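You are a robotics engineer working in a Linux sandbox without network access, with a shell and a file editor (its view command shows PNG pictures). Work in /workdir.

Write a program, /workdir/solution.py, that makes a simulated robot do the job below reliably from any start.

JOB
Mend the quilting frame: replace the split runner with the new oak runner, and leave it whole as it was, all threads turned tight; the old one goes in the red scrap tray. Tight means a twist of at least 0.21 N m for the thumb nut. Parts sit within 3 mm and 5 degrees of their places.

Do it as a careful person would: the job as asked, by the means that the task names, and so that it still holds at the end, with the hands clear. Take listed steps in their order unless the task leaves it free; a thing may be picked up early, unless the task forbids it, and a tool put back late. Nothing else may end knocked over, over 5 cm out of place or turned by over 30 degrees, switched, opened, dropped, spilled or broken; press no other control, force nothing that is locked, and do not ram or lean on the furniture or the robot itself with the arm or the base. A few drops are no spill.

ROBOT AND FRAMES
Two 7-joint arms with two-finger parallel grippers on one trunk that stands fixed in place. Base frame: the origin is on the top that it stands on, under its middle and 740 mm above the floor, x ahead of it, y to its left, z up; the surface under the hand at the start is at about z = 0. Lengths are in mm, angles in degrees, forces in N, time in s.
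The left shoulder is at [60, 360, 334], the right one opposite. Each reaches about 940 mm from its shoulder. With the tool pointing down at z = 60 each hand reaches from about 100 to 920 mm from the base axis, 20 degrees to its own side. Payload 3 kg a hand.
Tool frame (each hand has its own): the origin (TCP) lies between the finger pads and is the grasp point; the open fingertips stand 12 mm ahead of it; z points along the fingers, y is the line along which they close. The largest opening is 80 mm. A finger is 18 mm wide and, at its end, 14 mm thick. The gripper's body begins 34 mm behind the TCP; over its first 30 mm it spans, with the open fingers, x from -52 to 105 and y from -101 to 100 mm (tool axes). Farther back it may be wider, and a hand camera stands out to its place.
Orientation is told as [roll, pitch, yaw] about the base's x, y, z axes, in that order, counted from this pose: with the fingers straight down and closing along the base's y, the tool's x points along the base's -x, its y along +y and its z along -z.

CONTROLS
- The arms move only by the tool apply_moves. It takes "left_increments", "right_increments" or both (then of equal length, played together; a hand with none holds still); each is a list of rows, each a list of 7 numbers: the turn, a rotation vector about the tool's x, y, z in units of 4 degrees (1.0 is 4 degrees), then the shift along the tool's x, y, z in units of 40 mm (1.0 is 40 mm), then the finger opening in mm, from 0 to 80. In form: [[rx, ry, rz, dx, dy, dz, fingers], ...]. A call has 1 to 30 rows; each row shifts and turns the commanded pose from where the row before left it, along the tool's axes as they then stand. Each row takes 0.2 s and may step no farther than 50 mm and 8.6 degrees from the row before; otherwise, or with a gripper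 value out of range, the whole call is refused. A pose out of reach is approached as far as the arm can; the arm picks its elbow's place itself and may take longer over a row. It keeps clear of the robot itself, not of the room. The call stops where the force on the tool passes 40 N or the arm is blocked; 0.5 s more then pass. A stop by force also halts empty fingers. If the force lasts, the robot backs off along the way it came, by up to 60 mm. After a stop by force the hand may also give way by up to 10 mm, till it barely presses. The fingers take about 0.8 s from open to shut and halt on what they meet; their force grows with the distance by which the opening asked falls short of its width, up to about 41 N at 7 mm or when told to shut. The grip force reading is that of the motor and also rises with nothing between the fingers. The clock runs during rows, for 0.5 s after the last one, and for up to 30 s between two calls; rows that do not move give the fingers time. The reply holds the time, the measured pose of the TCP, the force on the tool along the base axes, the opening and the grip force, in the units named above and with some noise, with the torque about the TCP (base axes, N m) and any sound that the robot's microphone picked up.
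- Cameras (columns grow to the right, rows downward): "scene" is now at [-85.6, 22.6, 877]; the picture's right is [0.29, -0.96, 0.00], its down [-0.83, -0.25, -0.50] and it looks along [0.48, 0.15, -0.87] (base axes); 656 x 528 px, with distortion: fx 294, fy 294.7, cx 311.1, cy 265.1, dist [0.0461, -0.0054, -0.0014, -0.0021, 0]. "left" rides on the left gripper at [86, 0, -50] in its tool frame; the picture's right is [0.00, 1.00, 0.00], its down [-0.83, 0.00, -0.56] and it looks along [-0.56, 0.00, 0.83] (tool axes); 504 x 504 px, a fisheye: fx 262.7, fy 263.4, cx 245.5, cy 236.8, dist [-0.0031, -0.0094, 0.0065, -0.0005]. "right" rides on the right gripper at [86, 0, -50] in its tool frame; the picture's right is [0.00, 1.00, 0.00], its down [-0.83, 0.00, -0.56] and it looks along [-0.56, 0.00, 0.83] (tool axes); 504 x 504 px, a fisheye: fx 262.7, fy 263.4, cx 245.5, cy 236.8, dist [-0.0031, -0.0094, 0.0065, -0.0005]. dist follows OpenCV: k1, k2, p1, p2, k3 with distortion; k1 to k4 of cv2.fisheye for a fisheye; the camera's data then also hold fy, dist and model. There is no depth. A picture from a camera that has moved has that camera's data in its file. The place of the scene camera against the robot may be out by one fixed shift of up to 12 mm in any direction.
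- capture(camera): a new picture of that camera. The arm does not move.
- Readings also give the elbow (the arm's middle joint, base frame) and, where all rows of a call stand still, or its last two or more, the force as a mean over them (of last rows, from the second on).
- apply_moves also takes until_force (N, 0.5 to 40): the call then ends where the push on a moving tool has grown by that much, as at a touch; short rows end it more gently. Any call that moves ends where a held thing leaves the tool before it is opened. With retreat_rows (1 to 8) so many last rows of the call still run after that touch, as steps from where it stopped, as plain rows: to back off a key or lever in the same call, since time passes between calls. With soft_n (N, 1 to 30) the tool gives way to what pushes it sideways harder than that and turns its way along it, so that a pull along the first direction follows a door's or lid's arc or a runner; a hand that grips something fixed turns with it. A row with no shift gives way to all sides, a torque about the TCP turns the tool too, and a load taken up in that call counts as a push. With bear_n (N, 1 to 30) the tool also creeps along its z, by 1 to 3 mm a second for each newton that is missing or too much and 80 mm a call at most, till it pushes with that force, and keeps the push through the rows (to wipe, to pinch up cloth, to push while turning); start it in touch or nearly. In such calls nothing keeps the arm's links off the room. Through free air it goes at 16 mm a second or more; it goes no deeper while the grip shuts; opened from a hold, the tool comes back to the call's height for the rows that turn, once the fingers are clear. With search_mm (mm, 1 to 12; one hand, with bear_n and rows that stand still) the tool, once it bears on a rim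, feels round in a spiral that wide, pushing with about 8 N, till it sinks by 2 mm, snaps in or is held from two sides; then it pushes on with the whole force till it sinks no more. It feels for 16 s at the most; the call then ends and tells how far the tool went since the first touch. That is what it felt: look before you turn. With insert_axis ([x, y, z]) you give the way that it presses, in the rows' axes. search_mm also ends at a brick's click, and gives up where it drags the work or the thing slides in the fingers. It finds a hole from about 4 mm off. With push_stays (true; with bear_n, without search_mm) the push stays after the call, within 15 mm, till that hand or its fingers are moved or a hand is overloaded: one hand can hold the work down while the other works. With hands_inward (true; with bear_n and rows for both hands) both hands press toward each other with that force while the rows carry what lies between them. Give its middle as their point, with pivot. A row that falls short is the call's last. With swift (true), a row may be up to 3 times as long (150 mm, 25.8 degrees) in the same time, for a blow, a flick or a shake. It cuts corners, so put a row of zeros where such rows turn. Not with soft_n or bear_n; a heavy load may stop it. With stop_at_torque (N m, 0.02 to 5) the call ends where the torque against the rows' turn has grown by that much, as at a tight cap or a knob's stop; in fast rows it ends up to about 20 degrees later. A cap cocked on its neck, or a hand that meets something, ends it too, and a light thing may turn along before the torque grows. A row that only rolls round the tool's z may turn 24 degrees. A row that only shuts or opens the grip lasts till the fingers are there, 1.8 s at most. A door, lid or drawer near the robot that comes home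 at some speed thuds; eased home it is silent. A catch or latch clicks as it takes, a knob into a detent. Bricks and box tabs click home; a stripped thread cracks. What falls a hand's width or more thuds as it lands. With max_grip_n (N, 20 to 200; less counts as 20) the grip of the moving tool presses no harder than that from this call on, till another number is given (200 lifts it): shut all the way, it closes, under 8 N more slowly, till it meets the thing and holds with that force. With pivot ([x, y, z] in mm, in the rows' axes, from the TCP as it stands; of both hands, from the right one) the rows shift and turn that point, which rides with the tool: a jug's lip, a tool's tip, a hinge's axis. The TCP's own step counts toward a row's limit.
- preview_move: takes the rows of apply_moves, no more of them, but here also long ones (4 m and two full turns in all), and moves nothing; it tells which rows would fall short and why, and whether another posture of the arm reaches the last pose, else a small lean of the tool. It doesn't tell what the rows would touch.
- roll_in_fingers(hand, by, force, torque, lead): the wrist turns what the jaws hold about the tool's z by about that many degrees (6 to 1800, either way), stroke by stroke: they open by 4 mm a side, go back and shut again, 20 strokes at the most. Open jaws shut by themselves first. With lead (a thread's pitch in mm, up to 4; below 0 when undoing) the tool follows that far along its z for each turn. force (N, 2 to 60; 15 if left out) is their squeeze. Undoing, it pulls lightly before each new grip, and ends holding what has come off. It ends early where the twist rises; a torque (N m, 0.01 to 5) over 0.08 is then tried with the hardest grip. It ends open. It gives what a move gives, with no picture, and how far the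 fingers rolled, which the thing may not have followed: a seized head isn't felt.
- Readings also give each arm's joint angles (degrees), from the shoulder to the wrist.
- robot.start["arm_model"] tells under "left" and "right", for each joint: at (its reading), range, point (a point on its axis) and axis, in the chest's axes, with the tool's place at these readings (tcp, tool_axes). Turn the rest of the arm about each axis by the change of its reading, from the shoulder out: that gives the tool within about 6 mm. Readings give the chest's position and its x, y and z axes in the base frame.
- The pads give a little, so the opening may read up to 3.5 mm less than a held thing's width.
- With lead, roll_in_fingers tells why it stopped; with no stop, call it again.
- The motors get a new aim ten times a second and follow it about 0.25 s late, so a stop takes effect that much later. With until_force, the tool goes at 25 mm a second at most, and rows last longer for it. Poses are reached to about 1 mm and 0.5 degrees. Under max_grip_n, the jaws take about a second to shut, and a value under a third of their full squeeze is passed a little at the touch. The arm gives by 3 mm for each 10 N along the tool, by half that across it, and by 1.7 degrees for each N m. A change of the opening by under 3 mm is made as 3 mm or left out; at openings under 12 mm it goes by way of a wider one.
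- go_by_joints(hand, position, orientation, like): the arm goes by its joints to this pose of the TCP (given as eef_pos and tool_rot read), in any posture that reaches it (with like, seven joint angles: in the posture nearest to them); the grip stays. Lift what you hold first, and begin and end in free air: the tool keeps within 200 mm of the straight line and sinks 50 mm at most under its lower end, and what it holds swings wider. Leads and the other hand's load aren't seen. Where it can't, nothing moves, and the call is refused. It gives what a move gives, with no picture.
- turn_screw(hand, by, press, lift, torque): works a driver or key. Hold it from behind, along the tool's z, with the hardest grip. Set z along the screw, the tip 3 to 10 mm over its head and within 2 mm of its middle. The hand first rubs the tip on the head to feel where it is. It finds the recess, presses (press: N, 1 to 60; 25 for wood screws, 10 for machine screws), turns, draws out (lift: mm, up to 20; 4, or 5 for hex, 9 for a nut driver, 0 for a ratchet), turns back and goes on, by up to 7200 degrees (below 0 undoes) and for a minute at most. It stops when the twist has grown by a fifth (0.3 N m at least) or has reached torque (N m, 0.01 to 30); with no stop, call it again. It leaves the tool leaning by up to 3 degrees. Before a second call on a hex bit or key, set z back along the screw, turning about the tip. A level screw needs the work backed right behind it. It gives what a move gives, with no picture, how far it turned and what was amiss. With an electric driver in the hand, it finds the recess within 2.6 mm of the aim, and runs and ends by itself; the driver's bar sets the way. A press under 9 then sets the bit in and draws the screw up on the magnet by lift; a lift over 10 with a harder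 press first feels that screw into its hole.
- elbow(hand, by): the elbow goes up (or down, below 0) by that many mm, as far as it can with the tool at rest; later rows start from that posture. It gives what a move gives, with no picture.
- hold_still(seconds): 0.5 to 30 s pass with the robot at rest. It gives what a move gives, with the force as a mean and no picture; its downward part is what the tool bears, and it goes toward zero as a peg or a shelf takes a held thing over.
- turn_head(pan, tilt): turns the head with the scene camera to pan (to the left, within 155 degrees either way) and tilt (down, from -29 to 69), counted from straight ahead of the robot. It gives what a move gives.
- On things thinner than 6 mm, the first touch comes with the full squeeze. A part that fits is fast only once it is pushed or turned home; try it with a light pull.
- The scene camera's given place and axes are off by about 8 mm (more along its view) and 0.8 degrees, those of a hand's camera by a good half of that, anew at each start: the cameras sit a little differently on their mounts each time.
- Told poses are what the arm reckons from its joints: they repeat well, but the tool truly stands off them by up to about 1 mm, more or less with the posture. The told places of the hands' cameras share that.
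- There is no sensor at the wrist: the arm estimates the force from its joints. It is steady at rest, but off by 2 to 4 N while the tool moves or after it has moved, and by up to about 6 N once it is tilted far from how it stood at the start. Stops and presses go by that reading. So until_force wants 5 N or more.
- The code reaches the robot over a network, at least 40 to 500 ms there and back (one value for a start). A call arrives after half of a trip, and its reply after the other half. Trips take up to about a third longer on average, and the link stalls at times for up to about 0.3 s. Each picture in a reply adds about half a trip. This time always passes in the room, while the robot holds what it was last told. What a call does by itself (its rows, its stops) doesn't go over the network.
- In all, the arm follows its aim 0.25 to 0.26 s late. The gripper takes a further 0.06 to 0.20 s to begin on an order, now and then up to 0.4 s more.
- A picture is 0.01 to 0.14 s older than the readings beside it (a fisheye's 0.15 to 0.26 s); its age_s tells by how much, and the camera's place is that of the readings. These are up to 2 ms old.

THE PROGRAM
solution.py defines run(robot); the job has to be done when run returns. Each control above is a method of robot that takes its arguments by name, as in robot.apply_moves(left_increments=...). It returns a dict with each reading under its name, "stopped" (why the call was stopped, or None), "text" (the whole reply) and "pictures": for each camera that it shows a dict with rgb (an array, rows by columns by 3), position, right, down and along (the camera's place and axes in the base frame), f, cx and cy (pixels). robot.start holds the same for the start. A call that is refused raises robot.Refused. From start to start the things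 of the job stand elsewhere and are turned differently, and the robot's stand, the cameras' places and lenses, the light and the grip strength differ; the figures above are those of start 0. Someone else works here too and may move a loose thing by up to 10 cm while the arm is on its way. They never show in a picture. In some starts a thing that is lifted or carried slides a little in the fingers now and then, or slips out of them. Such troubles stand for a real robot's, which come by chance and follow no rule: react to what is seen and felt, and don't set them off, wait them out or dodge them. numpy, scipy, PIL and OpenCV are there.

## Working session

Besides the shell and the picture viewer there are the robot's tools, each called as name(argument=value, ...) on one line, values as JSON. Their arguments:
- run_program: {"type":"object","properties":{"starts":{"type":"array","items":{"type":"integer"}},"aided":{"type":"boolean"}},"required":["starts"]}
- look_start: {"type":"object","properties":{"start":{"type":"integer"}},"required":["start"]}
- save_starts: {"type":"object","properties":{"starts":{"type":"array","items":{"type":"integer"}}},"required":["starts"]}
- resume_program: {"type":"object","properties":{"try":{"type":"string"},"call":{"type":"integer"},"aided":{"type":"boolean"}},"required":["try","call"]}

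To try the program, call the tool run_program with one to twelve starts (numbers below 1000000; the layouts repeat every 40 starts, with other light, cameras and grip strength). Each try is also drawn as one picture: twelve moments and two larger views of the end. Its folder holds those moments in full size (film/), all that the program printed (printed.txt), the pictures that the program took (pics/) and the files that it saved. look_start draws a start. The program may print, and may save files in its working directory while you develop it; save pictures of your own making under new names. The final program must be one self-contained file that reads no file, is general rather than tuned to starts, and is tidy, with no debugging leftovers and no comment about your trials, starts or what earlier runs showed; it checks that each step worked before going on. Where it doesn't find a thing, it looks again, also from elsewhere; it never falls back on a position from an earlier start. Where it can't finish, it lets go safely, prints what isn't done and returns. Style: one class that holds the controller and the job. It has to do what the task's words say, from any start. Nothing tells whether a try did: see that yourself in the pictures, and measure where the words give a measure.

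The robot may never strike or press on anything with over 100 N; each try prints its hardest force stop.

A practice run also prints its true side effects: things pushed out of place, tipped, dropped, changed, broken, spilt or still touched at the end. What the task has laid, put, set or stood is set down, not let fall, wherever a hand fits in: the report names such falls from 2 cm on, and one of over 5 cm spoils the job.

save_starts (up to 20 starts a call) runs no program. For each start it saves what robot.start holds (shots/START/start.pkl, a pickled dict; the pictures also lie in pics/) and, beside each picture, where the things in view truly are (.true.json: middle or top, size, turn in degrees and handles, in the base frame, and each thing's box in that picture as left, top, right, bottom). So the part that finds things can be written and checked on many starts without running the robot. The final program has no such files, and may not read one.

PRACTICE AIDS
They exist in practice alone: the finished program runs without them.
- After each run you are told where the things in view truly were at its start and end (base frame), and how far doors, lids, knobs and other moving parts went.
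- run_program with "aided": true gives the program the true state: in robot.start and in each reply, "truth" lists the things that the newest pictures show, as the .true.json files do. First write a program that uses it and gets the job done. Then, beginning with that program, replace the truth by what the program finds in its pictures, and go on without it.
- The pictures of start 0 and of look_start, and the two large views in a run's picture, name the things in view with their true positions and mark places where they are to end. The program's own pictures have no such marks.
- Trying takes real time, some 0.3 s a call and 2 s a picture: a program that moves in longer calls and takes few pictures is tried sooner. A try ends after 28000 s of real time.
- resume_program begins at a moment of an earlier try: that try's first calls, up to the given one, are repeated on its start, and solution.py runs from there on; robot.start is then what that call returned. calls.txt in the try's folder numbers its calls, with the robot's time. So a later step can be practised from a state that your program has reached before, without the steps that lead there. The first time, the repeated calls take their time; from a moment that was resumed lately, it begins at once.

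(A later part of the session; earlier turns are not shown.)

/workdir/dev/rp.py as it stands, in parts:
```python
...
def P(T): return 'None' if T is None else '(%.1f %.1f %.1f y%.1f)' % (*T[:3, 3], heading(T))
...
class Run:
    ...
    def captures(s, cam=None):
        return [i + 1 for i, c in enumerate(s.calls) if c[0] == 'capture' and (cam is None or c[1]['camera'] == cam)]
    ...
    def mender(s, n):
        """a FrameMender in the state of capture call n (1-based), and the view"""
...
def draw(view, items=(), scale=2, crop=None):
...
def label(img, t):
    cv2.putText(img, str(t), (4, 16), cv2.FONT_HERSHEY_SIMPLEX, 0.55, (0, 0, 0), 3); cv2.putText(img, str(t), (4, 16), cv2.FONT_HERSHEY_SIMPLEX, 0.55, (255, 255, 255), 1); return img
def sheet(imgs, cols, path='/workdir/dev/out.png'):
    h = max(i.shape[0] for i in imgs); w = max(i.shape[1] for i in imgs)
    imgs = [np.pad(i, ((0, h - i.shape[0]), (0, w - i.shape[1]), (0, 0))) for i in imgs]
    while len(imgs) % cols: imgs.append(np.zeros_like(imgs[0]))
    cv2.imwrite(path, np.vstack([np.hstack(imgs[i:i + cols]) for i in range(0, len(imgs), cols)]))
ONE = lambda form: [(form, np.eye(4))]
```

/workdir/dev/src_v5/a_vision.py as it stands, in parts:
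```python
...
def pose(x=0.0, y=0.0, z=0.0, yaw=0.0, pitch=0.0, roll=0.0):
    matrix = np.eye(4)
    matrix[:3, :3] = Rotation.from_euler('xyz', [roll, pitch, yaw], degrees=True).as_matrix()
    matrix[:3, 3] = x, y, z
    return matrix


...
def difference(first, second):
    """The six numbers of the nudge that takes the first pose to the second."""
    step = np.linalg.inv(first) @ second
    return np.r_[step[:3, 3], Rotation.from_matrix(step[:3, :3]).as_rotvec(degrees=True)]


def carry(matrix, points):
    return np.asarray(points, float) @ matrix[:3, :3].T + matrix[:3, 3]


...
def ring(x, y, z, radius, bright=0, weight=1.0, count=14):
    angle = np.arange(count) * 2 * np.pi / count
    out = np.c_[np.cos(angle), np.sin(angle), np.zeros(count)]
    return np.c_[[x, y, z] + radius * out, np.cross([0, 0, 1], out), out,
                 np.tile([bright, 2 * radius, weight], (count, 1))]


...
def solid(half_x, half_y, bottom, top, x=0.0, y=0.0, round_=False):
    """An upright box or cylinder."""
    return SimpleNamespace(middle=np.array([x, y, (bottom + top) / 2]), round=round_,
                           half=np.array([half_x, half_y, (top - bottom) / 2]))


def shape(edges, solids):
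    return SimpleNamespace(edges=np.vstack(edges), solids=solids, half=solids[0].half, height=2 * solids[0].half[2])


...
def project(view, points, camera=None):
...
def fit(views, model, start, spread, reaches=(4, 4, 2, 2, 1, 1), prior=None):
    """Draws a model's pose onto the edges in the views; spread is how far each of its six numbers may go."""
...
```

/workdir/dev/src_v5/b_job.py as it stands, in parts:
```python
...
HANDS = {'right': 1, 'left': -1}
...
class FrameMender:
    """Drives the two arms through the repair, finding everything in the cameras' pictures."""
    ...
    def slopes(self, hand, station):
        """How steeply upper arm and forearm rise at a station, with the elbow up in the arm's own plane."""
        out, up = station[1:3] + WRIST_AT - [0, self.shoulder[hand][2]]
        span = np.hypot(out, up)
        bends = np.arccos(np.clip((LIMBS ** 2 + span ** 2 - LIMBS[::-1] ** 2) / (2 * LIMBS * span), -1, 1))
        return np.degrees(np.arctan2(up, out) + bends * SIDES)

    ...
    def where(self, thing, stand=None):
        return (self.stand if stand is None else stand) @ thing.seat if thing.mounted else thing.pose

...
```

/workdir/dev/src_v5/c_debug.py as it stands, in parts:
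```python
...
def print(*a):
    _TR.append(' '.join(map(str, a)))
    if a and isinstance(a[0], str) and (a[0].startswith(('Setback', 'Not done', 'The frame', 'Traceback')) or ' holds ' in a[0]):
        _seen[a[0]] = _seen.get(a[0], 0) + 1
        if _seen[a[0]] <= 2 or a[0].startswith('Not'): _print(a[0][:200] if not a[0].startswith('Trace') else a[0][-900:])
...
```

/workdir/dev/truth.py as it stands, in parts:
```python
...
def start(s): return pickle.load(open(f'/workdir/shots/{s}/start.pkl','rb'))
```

View /workdir/dev/out.png

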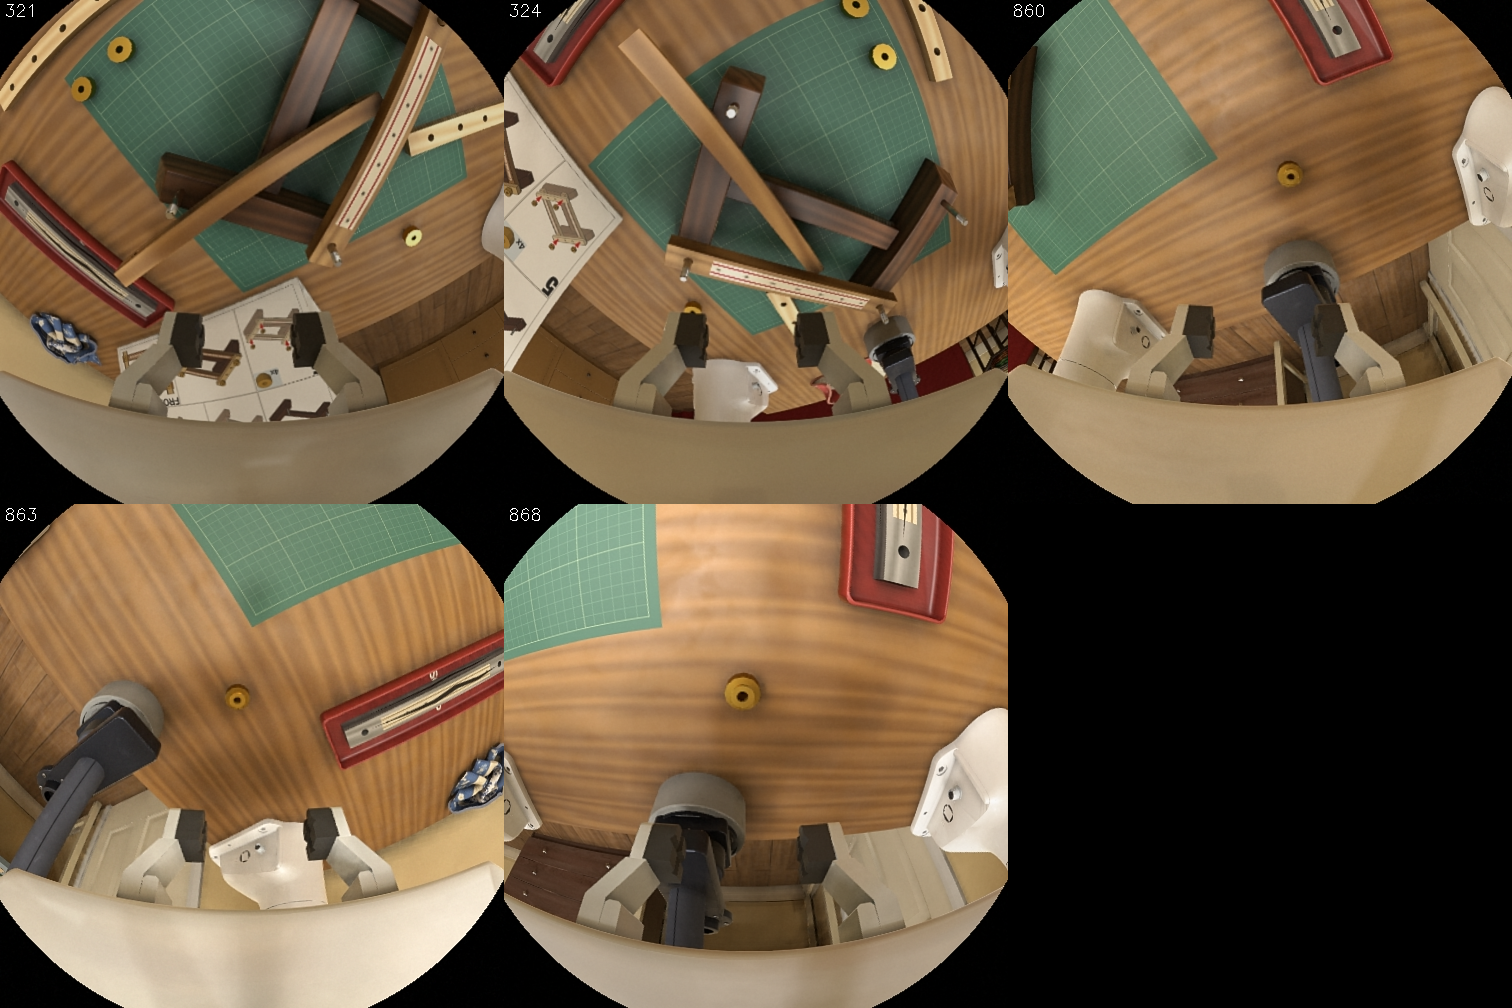

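View /workdir/start0/pics/000_scene.png

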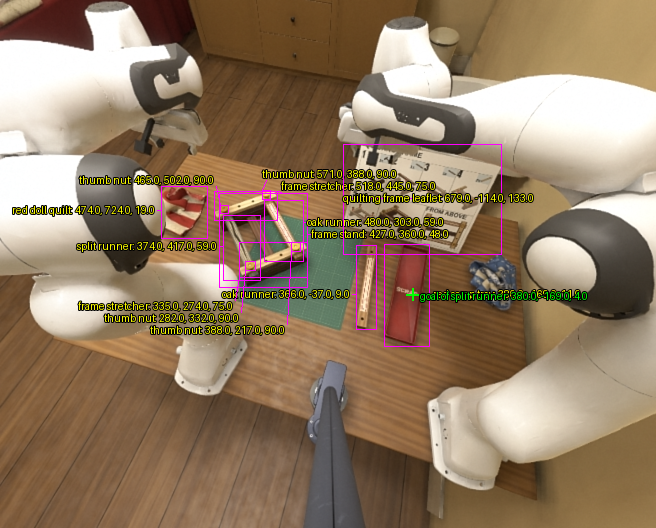

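```bash
cd /workdir/runs; for d in 009* 010* 012* 013*; do grep -a -B2 -A1 "slipped" $d/trace.txt | grep -av "^--" | cut -c1-170 | sed "s/^/$d /" ; grep -a "find_lost ->" $d/trace.txt | head -1 | cut -c1-100; done | head -150
```

```text
010_start54   238.5 #88    follow view thumb nut 2 -> None [ -0.05   0.08 -16.21   0.    -0.    -0.  ] looks [  0.13   0.11 -16.35   0.05  -0.02  -0.  ]
010_start54   242.4 #91    let_go left 0 -> None (297.4 -186.6 150.1 y46.5) F[0.9, -1.2, -2.6] w33.9
010_start54 Setback: thumb nut 2 slipped out of the fingers.
010_start54   242.4 #91  >transfer thumb nut 2 spot
  253.0 #97    find_lost -> None 
010_start58   184.5 #88    follow view thumb nut 1 -> None [  0.04  -0.01 -16.07  -0.     0.     0.  ] looks [  0.19   0.03 -16.15   0.     0.28   0.  ]
010_start58   190.4 #91    let_go left 0 -> None (511.9 71.4 76.7 y3.5) F[-1.0, 0.1, -0.7] w34.1
010_start58 Setback: thumb nut 1 slipped out of the fingers.
010_start58   190.4 #91  >transfer thumb nut 1 spot
  198.4 #98    find_lost -> None 
010_start65   618.9 #299   !! apply_moves stopped in row 5 (left hand): the held thing left the tool; the commanded pose is now the measured one []
010_start65   620.2 #300   let_go left 0 -> None (408.7 346.5 128.8 y-49.9) F[-0.4, 0.0, 0.7] w37.0
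010_start65 Setback: new runner slipped out of the fingers.
010_start65   620.2 #300 >transfer new runner seat
010_start65   654.2 #325   !! apply_moves stopped in row 3 (left hand): the force on the tool passed its limit at 40 N (the readings are from after the stop); the commanded pose is n
010_start65   655.3 #326   let_go left 0 -> None (408.1 346.1 30.8 y-50.0) F[1.0, 1.4, -1.8] w37.4
010_start65 Setback: new runner slipped out of the fingers.
010_start65   655.3 #326 >transfer new runner seat
010_start65   766.7 #417   !! apply_moves stopped in row 4 (left hand): the held thing left the tool; the commanded pose is now the measured one []
010_start65   767.9 #418   let_go left 0 -> None (612.5 231.2 104.0 y39.1) F[-0.6, 0.4, -1.4] w35.0
010_start65 Setback: stretcher 1 slipped out of the fingers.
010_start65   767.9 #418 >transfer stretcher 1 seat
  627.7 #307   find_lost -> None 
012_start66   754.2 #433   !! apply_moves stopped in row 5 (left hand): the held thing left the tool; the commanded pose is now the measured one []
012_start66   755.4 #434   let_go left 0 -> None (355.7 263.2 141.2 y-0.0) F[-1.4, -1.5, -3.2] w34.1
012_start66 Setback: thumb nut 1 slipped out of the fingers.
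012_start66   755.4 #434 >transfer thumb nut 1 seat
  771.9 #444   find_lost -> None 
012_start67   257.8 #124   follow view thumb nut 1 -> None [  0.06   0.16 -15.96  -0.     0.     0.  ] looks [  0.24   0.15 -16.03  -0.06  -0.09   0.  ]
012_start67   263.4 #127   let_go left 0 -> None (499.6 313.8 84.4 y74.9) F[0.1, -0.3, 1.4] w34.1
012_start67 Setback: thumb nut 1 slipped out of the fingers.
012_start67   263.4 #127 >transfer thumb nut 1 spot
012_start67   296.1 #151   !! apply_moves stopped in row 3 (left hand): the held thing left the tool; the commanded pose is now the measured one []
012_start67   297.3 #152   let_go left 0 -> None (500.1 313.7 98.6 y-180.0) F[0.9, -0.7, 0.7] w34.1
012_start67 Setback: thumb nut 1 slipped out of the fingers.
012_start67   297.3 #152 >transfer thumb nut 1 spot
  275.3 #134   find_lost -> None 
012_start69   491.9 #182   !! apply_moves stopped in row 3 (left hand): the held thing left the tool; the commanded pose is now the measured one []
012_start69   493.5 #183   let_go left 0 -> None (210.9 -63.2 118.4 y31.1) F[0.6, -0.9, 1.3] w34.0
012_start69 Setback: thumb nut 4 slipped out of the fingers.
012_start69   493.5 #183 >transfer thumb nut 4 spot
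  507.7 #191   find_lost -> None 
012_start74  1243.9 #697   touch_down left 15.30 8.00 -> 15.06 (380.1 295.6 15.1 y-0.0) F[-1.8, 1.6, -0.6] w43.9
012_start74  1247.3 #700   let_go left 0 -> None (380.1 295.6 15.2 y-0.0) F[-1.8, 1.5, -0.6] w34.0
012_start74 Setback: thumb nut 4 slipped out of the fingers.
012_start74  1247.3 #700 >transfer thumb nut 4 seat
 1263.1 #710   find_lost -> None 
012_start75  1031.9 #578   !! apply_moves stopped in row 5 (right hand): the held thing left the tool; the commanded pose is now the measured one []
012_start75  1033.1 #579   let_go right 0 -> None (283.8 261.7 130.0 y-29.9) F[-0.4, 0.5, 1.5] w34.1
012_start75 Setback: thumb nut 3 slipped out of the fingers.
012_start75  1033.1 #579 >transfer thumb nut 3 seat
 1040.7 #586   find_lost -> None 
013_start114   615.7 #317   !! go_by_joints stopped (right hand): the held thing left the tool; the commanded pose is now the measured one []
013_start114   617.0 #318   let_go right 0 -> None (417.3 37.3 154.4 y58.1) F[-1.3, 2.1, 1.2] w37.0
013_start114 Setback: new runner slipped out of the fingers.
013_start114   617.0 #318 >transfer new runner seat
013_start80  1342.0 #854   !! apply_moves stopped in row 4 (left hand): the held thing left the tool; the commanded pose is now the measured one []
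013_start80  1343.2 #855   let_go left 0 -> None (165.2 -24.8 105.4 y150.3) F[-0.5, -1.0, -1.7] w34.0
013_start80 Setback: thumb nut 4 slipped out of the fingers.
013_start80  1343.2 #855 >transfer thumb nut 4 seat
 1356.6 #863   find_lost -> None 
013_start96   424.6 #168   !! apply_moves stopped in row 8 (right hand): the held thing left the tool; the commanded pose is now the measured one ['heard: thud']
013_start96   425.9 #169   let_go right 0 -> None (360.6 -244.5 114.6 y139.9) F[0.7, -0.5, -1.9] w33.9
013_start96 Setback: thumb nut 3 slipped out of the fingers.
013_start96   425.9 #169 >transfer thumb nut 3 spot
  433.6 #176   find_lost -> None grep: 009_start40/trace.txt: No such file or directory
grep: 009_start40/trace.txt: No such file or directory
grep: 009_start41/trace.txt: No such file or directory
grep: 009_start41/trace.txt: No such file or directory
grep: 009_start42/trace.txt: No such file or directory
grep: 009_start42/trace.txt: No such file or directory
grep: 009_start43/trace.txt: No such file or directory
grep: 009_start43/trace.txt: No such file or directory
grep: 009_start44/trace.txt: No such file or directory
grep: 009_start44/trace.txt: No such file or directory
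grep: 009_start45/trace.txt: No such file or directory
grep: 009_start45/trace.txt: No such file or directory
grep: 009_start47/trace.txt: No such file or directory
grep: 009_start47/trace.txt: No such file or directory
grep: 009_start48/trace.txt: No such file or directory
grep: 009_start48/trace.txt: No such file or directory
grep: 009_start49/trace.txt: No such file or directory
grep: 009_start49/trace.txt: No such file or directory
grep: 009_start51/trace.txt: No such file or directory
grep: 009_start51/trace.txt: No such file or directory
grep: 009_start52/trace.txt: No such file or directory
grep: 009_start52/trace.txt: No such file or directory
grep: 009_start53/trace.txt: No such file or directory
grep: 009_start53/trace.txt: No such file or directory
```

```bash
cd /workdir; python3 - <<'E'
import json,glob
d=json.load(open(glob.glob('shots/0/pics/*scene.true.json')[0]))
print(json.dumps(d)[:3000])
E
cat runs/013_start114/printed.txt | cut -c1-300 | tail -20
```

```text
{"time_s": 0.0, "things": [{"name": "frame stand", "centre": [427.0, 360.0, 48.0], "size": [286.0, 224.0, 96.0], "yaw": -137.0, "tilt": 0, "foot_top_z": [0.0, 96.0], "box": [219, 193, 307, 287]}, {"name": "oak runner", "centre": [480.0, 303.0, 59.0], "size": [300.0, 30.0, 18.0], "yaw": -137.0, "tilt": 0, "foot_top_z": [50.0, 68.0], "box": [264, 200, 303, 261]}, {"name": "oak runner", "centre": [366.0, -37.0, 9.0], "size": [300.0, 30.0, 18.0], "yaw": 4.0, "tilt": 0, "foot_top_z": [0.0, 18.0], "box": [356, 245, 376, 329]}, {"name": "frame stretcher", "centre": [518.0, 445.0, 75.0], "size": [224.0, 28.0, 14.0], "yaw": -47.0, "tilt": 0, "foot_top_z": [68.0, 82.0], "box": [214, 191, 277, 220]}, {"name": "frame stretcher", "centre": [335.0, 274.0, 75.0], "size": [224.0, 28.0, 14.0], "yaw": -47.0, "tilt":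 0, "foot_top_z": [68.0, 82.0], "box": [239, 242, 307, 277]}, {"name": "thumb nut", "centre": [465.0, 502.0, 90.0], "size": [28.0, 28.0, 16.0], "yaw": -137.0, "tilt": 0, "foot_top_z": [82.0, 98.0], "box": [220, 205, 228, 213]}, {"name": "thumb nut", "centre": [571.0, 388.0, 90.0], "size": [28.0, 28.0, 16.0], "yaw": -137.0, "tilt": 0, "foot_top_z": [82.0, 98.0], "box": [262, 190, 270, 199]}, {"name": "thumb nut", "centre": [282.0, 332.0, 90.0], "size": [28.0, 28.0, 16.0], "yaw": -137.0, "tilt": 0, "foot_top_z": [82.0, 98.0], "box": [245, 261, 255, 270]}, {"name": "thumb nut", "centre": [388.0, 217.0, 90.0], "size": [28.0, 28.0, 16.0], "yaw": -137.0, "tilt": 0, "foot_top_z": [82.0, 98.0], "box": [291, 242, 300, 251]}, {"name": "split runner", "centre": [374.0, 417.0, 59.0], "size": [300.0, 30.0, 18.0], "yaw": -137.0, "tilt": 0, "foot_top_z": [50.0, 68.0], "box": [223, 215, 260, 280]}, {"name": "scrap tray", "top": [380.0, -169.0, 4.0], "size": [84.0, 339.0], "yaw": -91.0}, {"name": "quilting frame leaflet", "centre": [679.0, -114.0, 133.0], "size": [420.0, 193.0, 265.0], "yaw": -91.0, "tilt": 0, "foot_top_z": [0.0, 265.0], "box": [343, 144, 501, 254]}, {"name": "red doll quilt", "centre": [474.0, 724.0, 19.0], "corners": [[554.0, 779.0, 14.0], [401.0, 759.0, 19.0], [366.0, 640.0, 3.0], [562.0, 643.0, 13.0]], "top_z": 63.0, "own_corners": [[468.0, 718.0, 3.0], [554.0, 779.0, 14.0], [522.0, 641.0, 30.0], [394.0, 636.0, 3.0]], "lies_open": 0.34, "box": [161, 186, 207, 238]}, {"name": "red scrap tray", "centre": [380.0, -169.0, 11.0], "size": [90.0, 345.0, 22.0], "yaw": -91.0, "tilt": 0, "foot_top_z": [0.0, 22.0], "box": [384, 244, 429, 346]}]}
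Setback: new runner slipped out of the fingers.
Setback: new runner was not found again.
Setback: new runner was not found again.
Not done: put new runner on; put stretcher 1 on; put stretcher 2 on; put thumb nut 1 on; tighten thumb nut 1; put thumb nut 2 on; tighten thumb nut 2; put thumb nut 3 on; tighten thumb nut 3; put thum
```

```bash
cd /workdir/dev; python3 - <<'E'
from rp import *
R=Run('013_start80'); ims=[]
def crop(v,p,r=32,s=6):
    u,w=project(v,np.array([p]))[0].astype(int)
    im=np.pad(v.lens['rgb'],((r,r),(r,r),(0,0)))[w:w+2*r,u:u+2*r]
    return cv2.resize(im,None,fx=s,fy=s,interpolation=cv2.INTER_CUBIC)[...,::-1].copy()
caps=[n for n in R.captures() if 855<n<900]
print(caps)
for n in caps[:4]:
    m,v=R.mender(n); t=m.nuts[3]; ims.append(label(crop(v,[160,-45,8]),n)); print(P(t.pose))
# upright nuts seen from the side
for n in R.captures()[8:200]:
    m,v=R.mender(n)
    if v.name=='scene': continue
    for t in m.nuts:
        if t.grip is None and m.where(t) is not None and len(ims)<12:
            p=carry(m.where(t),[0,0,8]); d=p-v.camera[:3,3]; px=project(v,p[None])[0]
            if np.linalg.norm(d)<230 and -d[2]/np.linalg.norm(d)<0.55 and np.hypot(*(px-250))<230 and px[1]<300:
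                ims.append(label(crop(v,p),n))
sheet(ims,4)
E
```

```text
[860, 863, 868, 885, 899]
(165.3 -25.1 0.0 y150.0)
(165.3 -25.1 0.0 y150.0)
(135.4 -51.8 -3.8 y-0.0)
(135.4 -51.8 -3.8 y-0.0)
```

View /workdir/dev/out.png

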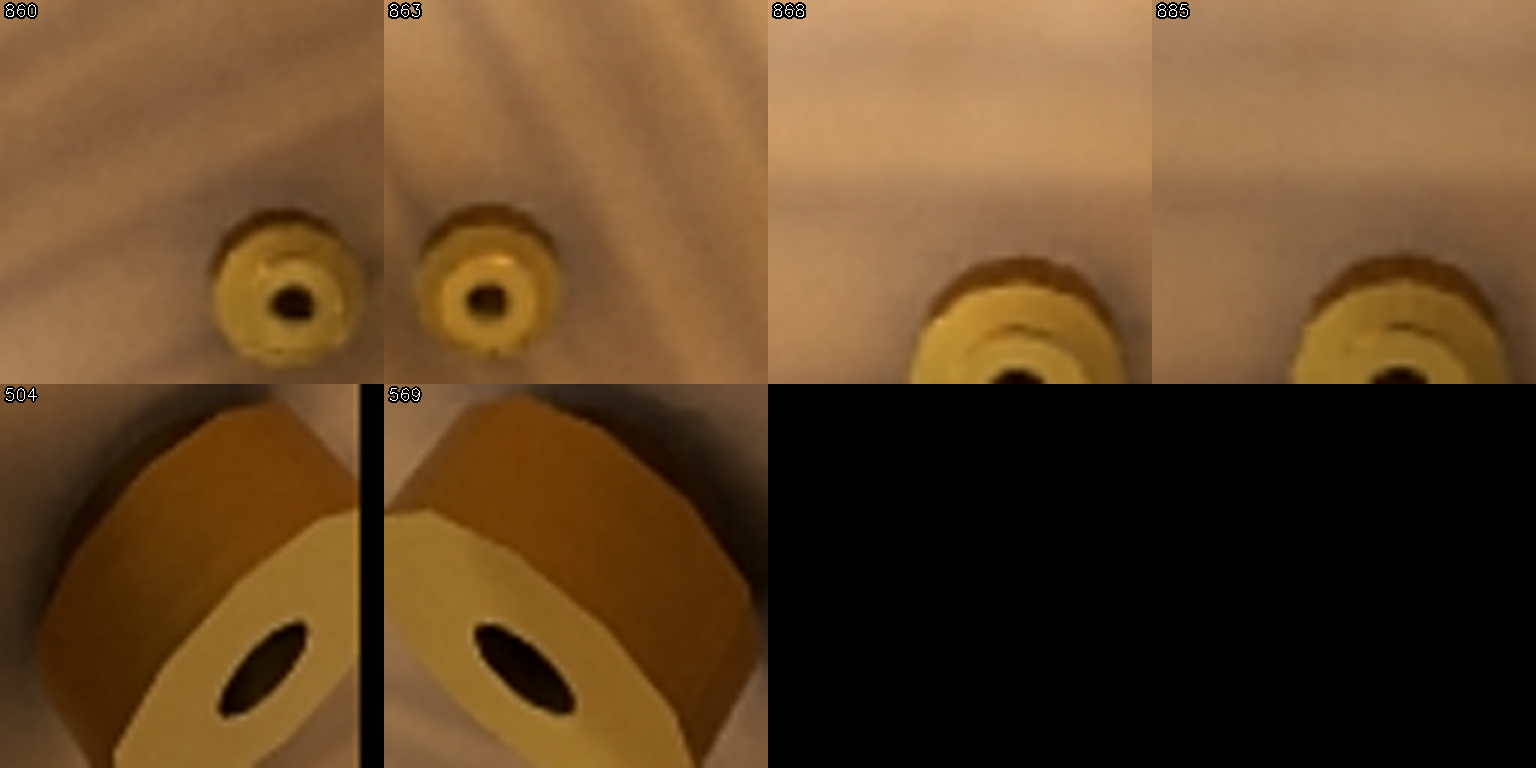

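```bash
cd /workdir/dev; python3 - <<'E'
from rp import *
R=Run('013_start80')
views=[R.mender(n)[1] for n in (860,863,868)]
def form(h,r,R_=13.7,hole=4.3):
    return shape([ring(0,0,h,R_,count=24),ring(0,0,16,r,count=16),ring(0,0,16,hole,bright=1),ring(0,0,0,R_,count=24,weight=.5)],[solid(R_,R_,0,h,round_=True),solid(r,r,h,16,round_=True)])
for h in (8,9,10,11,12,13):
    print(h,end=': ')
    for r in (7,7.5,8,8.5,9):
        f=fit(views,ONE(form(h,r)),pose(135.4,-51.8,0),(5,5,3,.1,.1,1),(3,2,1,1))
        print('r%.1f z%.1f s%.2f n%.0f |'%(r,f.pose[2,3],f.score,f.support),end=' ')
    print()
f=fit(views,ONE(form(10,8)),pose(135.4,-51.8,0),(5,5,3,.1,.1,1),(3,2,1,1))
ims=[]
for v in views:
    u,w=project(v,carry(f.pose,[[0,0,8]]))[0].astype(int)
    ims.append(draw(v,[(ONE(form(10,8)),f.pose)],scale=8,crop=(u-28,w-28,u+28,w+28)))
sheet(ims,3)
E
```

```text
8: r7.0 z2.4 s0.56 n133 | r7.5 z1.4 s0.59 n140 | r8.0 z1.1 s0.65 n153 | r8.5 z1.2 s0.72 n171 | r9.0 z1.1 s0.73 n174 | 
9: r7.0 z1.6 s0.58 n139 | r7.5 z1.4 s0.62 n147 | r8.0 z1.2 s0.69 n163 | r8.5 z1.3 s0.76 n181 | r9.0 z1.2 s0.77 n183 | 
10: r7.0 z0.9 s0.59 n141 | r7.5 z0.9 s0.63 n149 | r8.0 z0.9 s0.69 n164 | r8.5 z1.1 s0.78 n185 | r9.0 z1.0 s0.79 n188 | 
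11: r7.0 z0.3 s0.60 n143 | r7.5 z0.3 s0.63 n150 | r8.0 z0.4 s0.70 n167 | r8.5 z0.6 s0.79 n188 | r9.0 z0.6 s0.80 n190 | 
12: r7.0 z-0.5 s0.60 n142 | r7.5 z-0.4 s0.63 n151 | r8.0 z-0.4 s0.70 n167 | r8.5 z-0.0 s0.78 n185 | r9.0 z0.1 s0.80 n189 | 
13: r7.0 z-1.3 s0.58 n137 | r7.5 z-1.2 s0.62 n147 | r8.0 z-1.2 s0.68 n162 | r8.5 z-0.5 s0.76 n180 | r9.0 z-0.3 s0.77 n184 | 
```

View /workdir/dev/out.png

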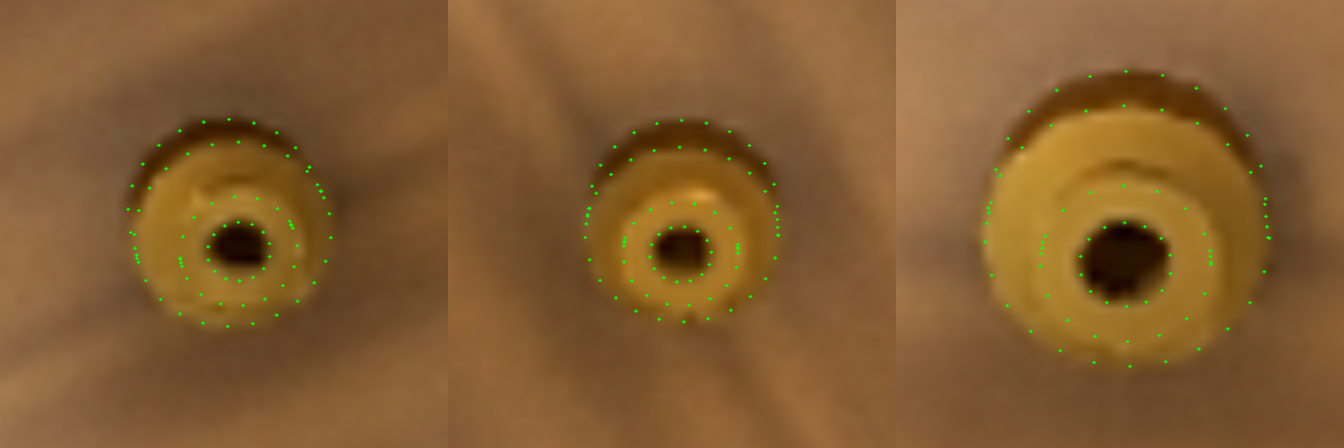

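```bash
cd /workdir/dev; cat > kin.py <<'E'
from rp import *
from scipy.optimize import least_squares
st=pickle.load(open('/workdir/shots/0/start.pkl','rb'))
def fk(hand,q,links=False):
    am=st['arm_model'][hand]; T=np.eye(4); pts=[]
    for a,p,ax,qq in zip(am['at'],am['point'],am['axis'],q):
        pts.append(carry(T,p)+st['chest position'])
        Rm=np.eye(4); Rm[:3,:3]=Rotation.from_rotvec(np.array(ax)*np.radians(qq-a)).as_matrix(); Rm[:3,3]=np.array(p)-Rm[:3,:3]@p
        T=T@Rm
    E_=np.eye(4); E_[:3,3]=am['tcp']; E_[:3,:3]=np.array(am['tool_axes']).T@np.diag([-1,1,-1])
    T=pose(*st['chest position'])@T@E_
    return (T,np.array(pts)) if links else T
def ik(hand,T,like,w=0.02):
    r=np.array(st['arm_model'][hand]['range'],float)
    f=lambda q: np.r_[difference(fk(hand,q),T)*[1,1,1,5,5,5],w*(q-like)]
    s=least_squares(f,np.clip(like,r[:,0]+1,r[:,1]-1),bounds=(r[:,0],r[:,1]))
    return s.x,np.linalg.norm(s.fun[:6])
if __name__=='__main__':
    for h in HANDS: print(h,st['arm_model'][h]['range'], P(fk(h,st[h+'_joint angles'])))
    m=FrameMender(SimpleNamespace(start=st))
    for h in HANDS:
        s=np.array([-HANDS[h]*5,330,560,0.]); u,f=m.slopes(h,s)
        like=np.array([HANDS[h]*s[0],75.4-u,0,26.8+u-f,0,77.8+f,0]); print(h,'rest',like,P(fk(h,like)))
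        for X,Z in ((450,400),(480,450)):
          for back in (100,0):
            for tw in (0,45,-45,180,135,-135):
                T=pose(X,0,Z,roll=90*HANDS[h])@pose(z=back,yaw=tw)
                q,e=ik(h,T,like); pts=fk(h,q,True)[1]
                path=[fk(h,like+(q-like)*k/8)[:3,3] for k in range(9)]
                print(X,Z,back,tw,q.round(0),'err %.1f'%e,'elbow',pts[3].round(0),'minz',np.min(path,0)[2].round())
E
python3 kin.py
```

```text
right [[-164.0, 164.0], [-99.0, 99.0], [-164.0, 164.0], [6.0, 174.0], [-164.0, 164.0], [-33.0, 179.0], [-209.0, 119.0]] (558.2 41.4 358.0 y-0.0)
left [[-164.0, 164.0], [-99.0, 99.0], [-164.0, 164.0], [6.0, 174.0], [-164.0, 164.0], [-33.0, 179.0], [-209.0, 119.0]] (431.0 547.6 365.3 y-0.0)
right rest [ -5.   -37.63   0.   120.12   0.    97.51   0.  ] (389.0 -388.9 559.7 y-5.0)
450 400 100 0 [  5. -16.   4. 149.  97.  84. -43.] err 0.0 elbow [  52. -356.  661.] minz 400.0
450 400 100 45 [  5. -16.   4. 149.  97.  84. -88.] err 0.0 elbow [  51. -355.  660.] minz 400.0
450 400 100 -45 [  6. -16.   3. 149.  97.  84.   2.] err 0.0 elbow [  52. -357.  661.] minz 400.0
450 400 100 180 [ 90. -48. -69. 152.  90.  39. 119.] err 53.0 elbow [ 138. -575.  567.] minz 380.0
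450 400 100 135 [   4.  -16.    5.  149.   97.   85. -178.] err 0.0 elbow [  51. -353.  660.] minz 400.0
450 400 100 -135 [  7. -16.   2. 149.  97.  84.  92.] err 0.0 elbow [  52. -358.  661.] minz 400.0
450 400 0 0 [ 10. -11.  14. 143. 109.  74. -44.] err 0.0 elbow [  74. -337.  660.] minz 400.0
450 400 0 45 [  9. -11.  15. 143. 109.  74. -89.] err 0.0 elbow [  74. -336.  659.] minz 400.0
450 400 0 -45 [ 12. -11.  13. 143. 109.  74.   0.] err 0.0 elbow [  75. -338.  660.] minz 400.0
450 400 0 180 [116. -62. -73. 142.  90.  16. 119.] err 19.3 elbow [ 248. -564.  506.] minz 395.0
450 400 0 135 [ 131.  -62. -101.  127. -112.  -31.  -10.] err 0.0 elbow [ 311. -522.  466.] minz 400.0
450 400 0 -135 [ 14. -11.  11. 143. 108.  74.  90.] err 0.0 elbow [  75. -340.  660.] minz 400.0
480 450 100 0 [  6. -16.   3. 142.  95.  84. -36.] err 0.0 elbow [  53. -357.  661.] minz 450.0
480 450 100 45 [  5. -16.   3. 142.  96.  84. -81.] err 0.0 elbow [  53. -356.  661.] minz 450.0
480 450 100 -45 [  6. -16.   2. 142.  95.  84.   9.] err 0.0 elbow [  53. -358.  661.] minz 450.0
480 450 100 180 [101. -66. -66. 147.  90.  16. 119.] err 73.0 elbow [ 188. -615.  493.] minz 433.0
480 450 100 135 [   4.  -16.    4.  142.   96.   84. -171.] err 0.0 elbow [  53. -355.  661.] minz 450.0
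480 450 100 -135 [  7. -16.   1. 142.  95.  83.  99.] err 0.0 elbow [  53. -359.  661.] minz 450.0
480 450 0 0 [ 10. -11.  13. 136. 105.  73. -37.] err 0.0 elbow [  75. -339.  660.] minz 450.0
480 450 0 45 [  9. -11.  14. 136. 106.  73. -82.] err 0.0 elbow [  74. -338.  660.] minz 450.0
480 450 0 -45 [ 11. -11.  12. 136. 105.  73.   8.] err 0.0 elbow [  75. -340.  660.] minz 450.0
480 450 0 180 [-59.  68. 111. 136.  90.   6. 119.] err 39.1 elbow [ 270. -563.  481.] minz 232.0
480 450 0 135 [   7.  -11.   16.  136.  106.   74. -172.] err 0.0 elbow [  74. -336.  659.] minz 450.0
480 450 0 -135 [ 13. -11.  10. 136. 105.  73.  97.] err 0.0 elbow [  76. -342.  660.] minz 450.0
left rest [ -5.   -37.63   0.   120.12   0.    97.51   0.  ] (389.1 388.7 559.7 y5.0)
450 400 100 0 [  5. -16.   4. 149.  97.  84. -43.] err 0.0 elbow [ 51. 356. 660.] minz 400.0
450 400 100 45 [  6. -16.   3. 149.  97.  84.   2.] err 0.0 elbow [ 52. 356. 660.] minz 400.0
450 400 100 -45 [  5. -16.   4. 149.  97.  84. -88.] err 0.0 elbow [ 51. 355. 660.] minz 400.0
450 400 100 180 [ 90. -48. -69. 152.  90.  39. 119.] err 53.1 elbow [138. 575. 567.] minz 380.0
450 400 100 135 [  7. -16.   2. 149.  97.  84.  92.] err 0.0 elbow [ 52. 358. 661.] minz 400.0
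450 400 100 -135 [   4.  -16.    5.  149.   97.   85. -178.] err 0.0 elbow [ 51. 353. 660.] minz 400.0
450 400 0 0 [ 10. -11.  14. 143. 109.  74. -44.] err 0.0 elbow [ 74. 337. 660.] minz 400.0
450 400 0 45 [ 12. -11.  13. 143. 109.  74.   0.] err 0.0 elbow [ 74. 338. 660.] minz 400.0
450 400 0 -45 [  9. -11.  15. 143. 109.  74. -89.] err 0.0 elbow [ 73. 336. 659.] minz 400.0
450 400 0 180 [116. -62. -73. 142.  90.  16. 119.] err 19.4 elbow [248. 564. 506.] minz 395.0
450 400 0 135 [ 14. -11.  11. 143. 108.  74.  90.] err 0.0 elbow [ 75. 340. 660.] minz 400.0
450 400 0 -135 [ 131.  -62. -101.  127. -112.  -31.  -10.] err 0.0 elbow [311. 522. 466.] minz 400.0
480 450 100 0 [  6. -16.   3. 142.  95.  84. -36.] err 0.0 elbow [ 53. 357. 661.] minz 450.0
480 450 100 45 [  6. -16.   2. 142.  95.  84.   9.] err 0.0 elbow [ 53. 357. 661.] minz 450.0
480 450 100 -45 [  5. -16.   3. 142.  96.  84. -81.] err 0.0 elbow [ 53. 356. 661.] minz 450.0
480 450 100 180 [101. -66. -66. 147.  90.  16. 119.] err 73.1 elbow [188. 615. 493.] minz 433.0
480 450 100 135 [  7. -16.   1. 142.  95.  83.  99.] err 0.0 elbow [ 53. 359. 661.] minz 450.0
480 450 100 -135 [   4.  -16.    4.  142.   96.   84. -171.] err 0.0 elbow [ 53. 355. 660.] minz 450.0
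480 450 0 0 [ 10. -11.  13. 136. 105.  73. -37.] err 0.0 elbow [ 75. 339. 660.] minz 450.0
480 450 0 45 [ 11. -11.  12. 136. 105.  73.   8.] err 0.0 elbow [ 75. 340. 660.] minz 450.0
480 450 0 -45 [  9. -11.  14. 136. 106.  73. -82.] err 0.0 elbow [ 74. 338. 660.] minz 450.0
480 450 0 180 [-59.  68. 111. 136.  90.   6. 119.] err 39.2 elbow [270. 563. 480.] minz 232.0
480 450 0 135 [ 13. -11.  10. 136. 105.  73.  98.] err 0.0 elbow [ 76. 342. 660.] minz 450.0
480 450 0 -135 [   7.  -11.   16.  136.  106.   74. -172.] err 0.0 elbow [ 73. 336. 659.] minz 450.0
```

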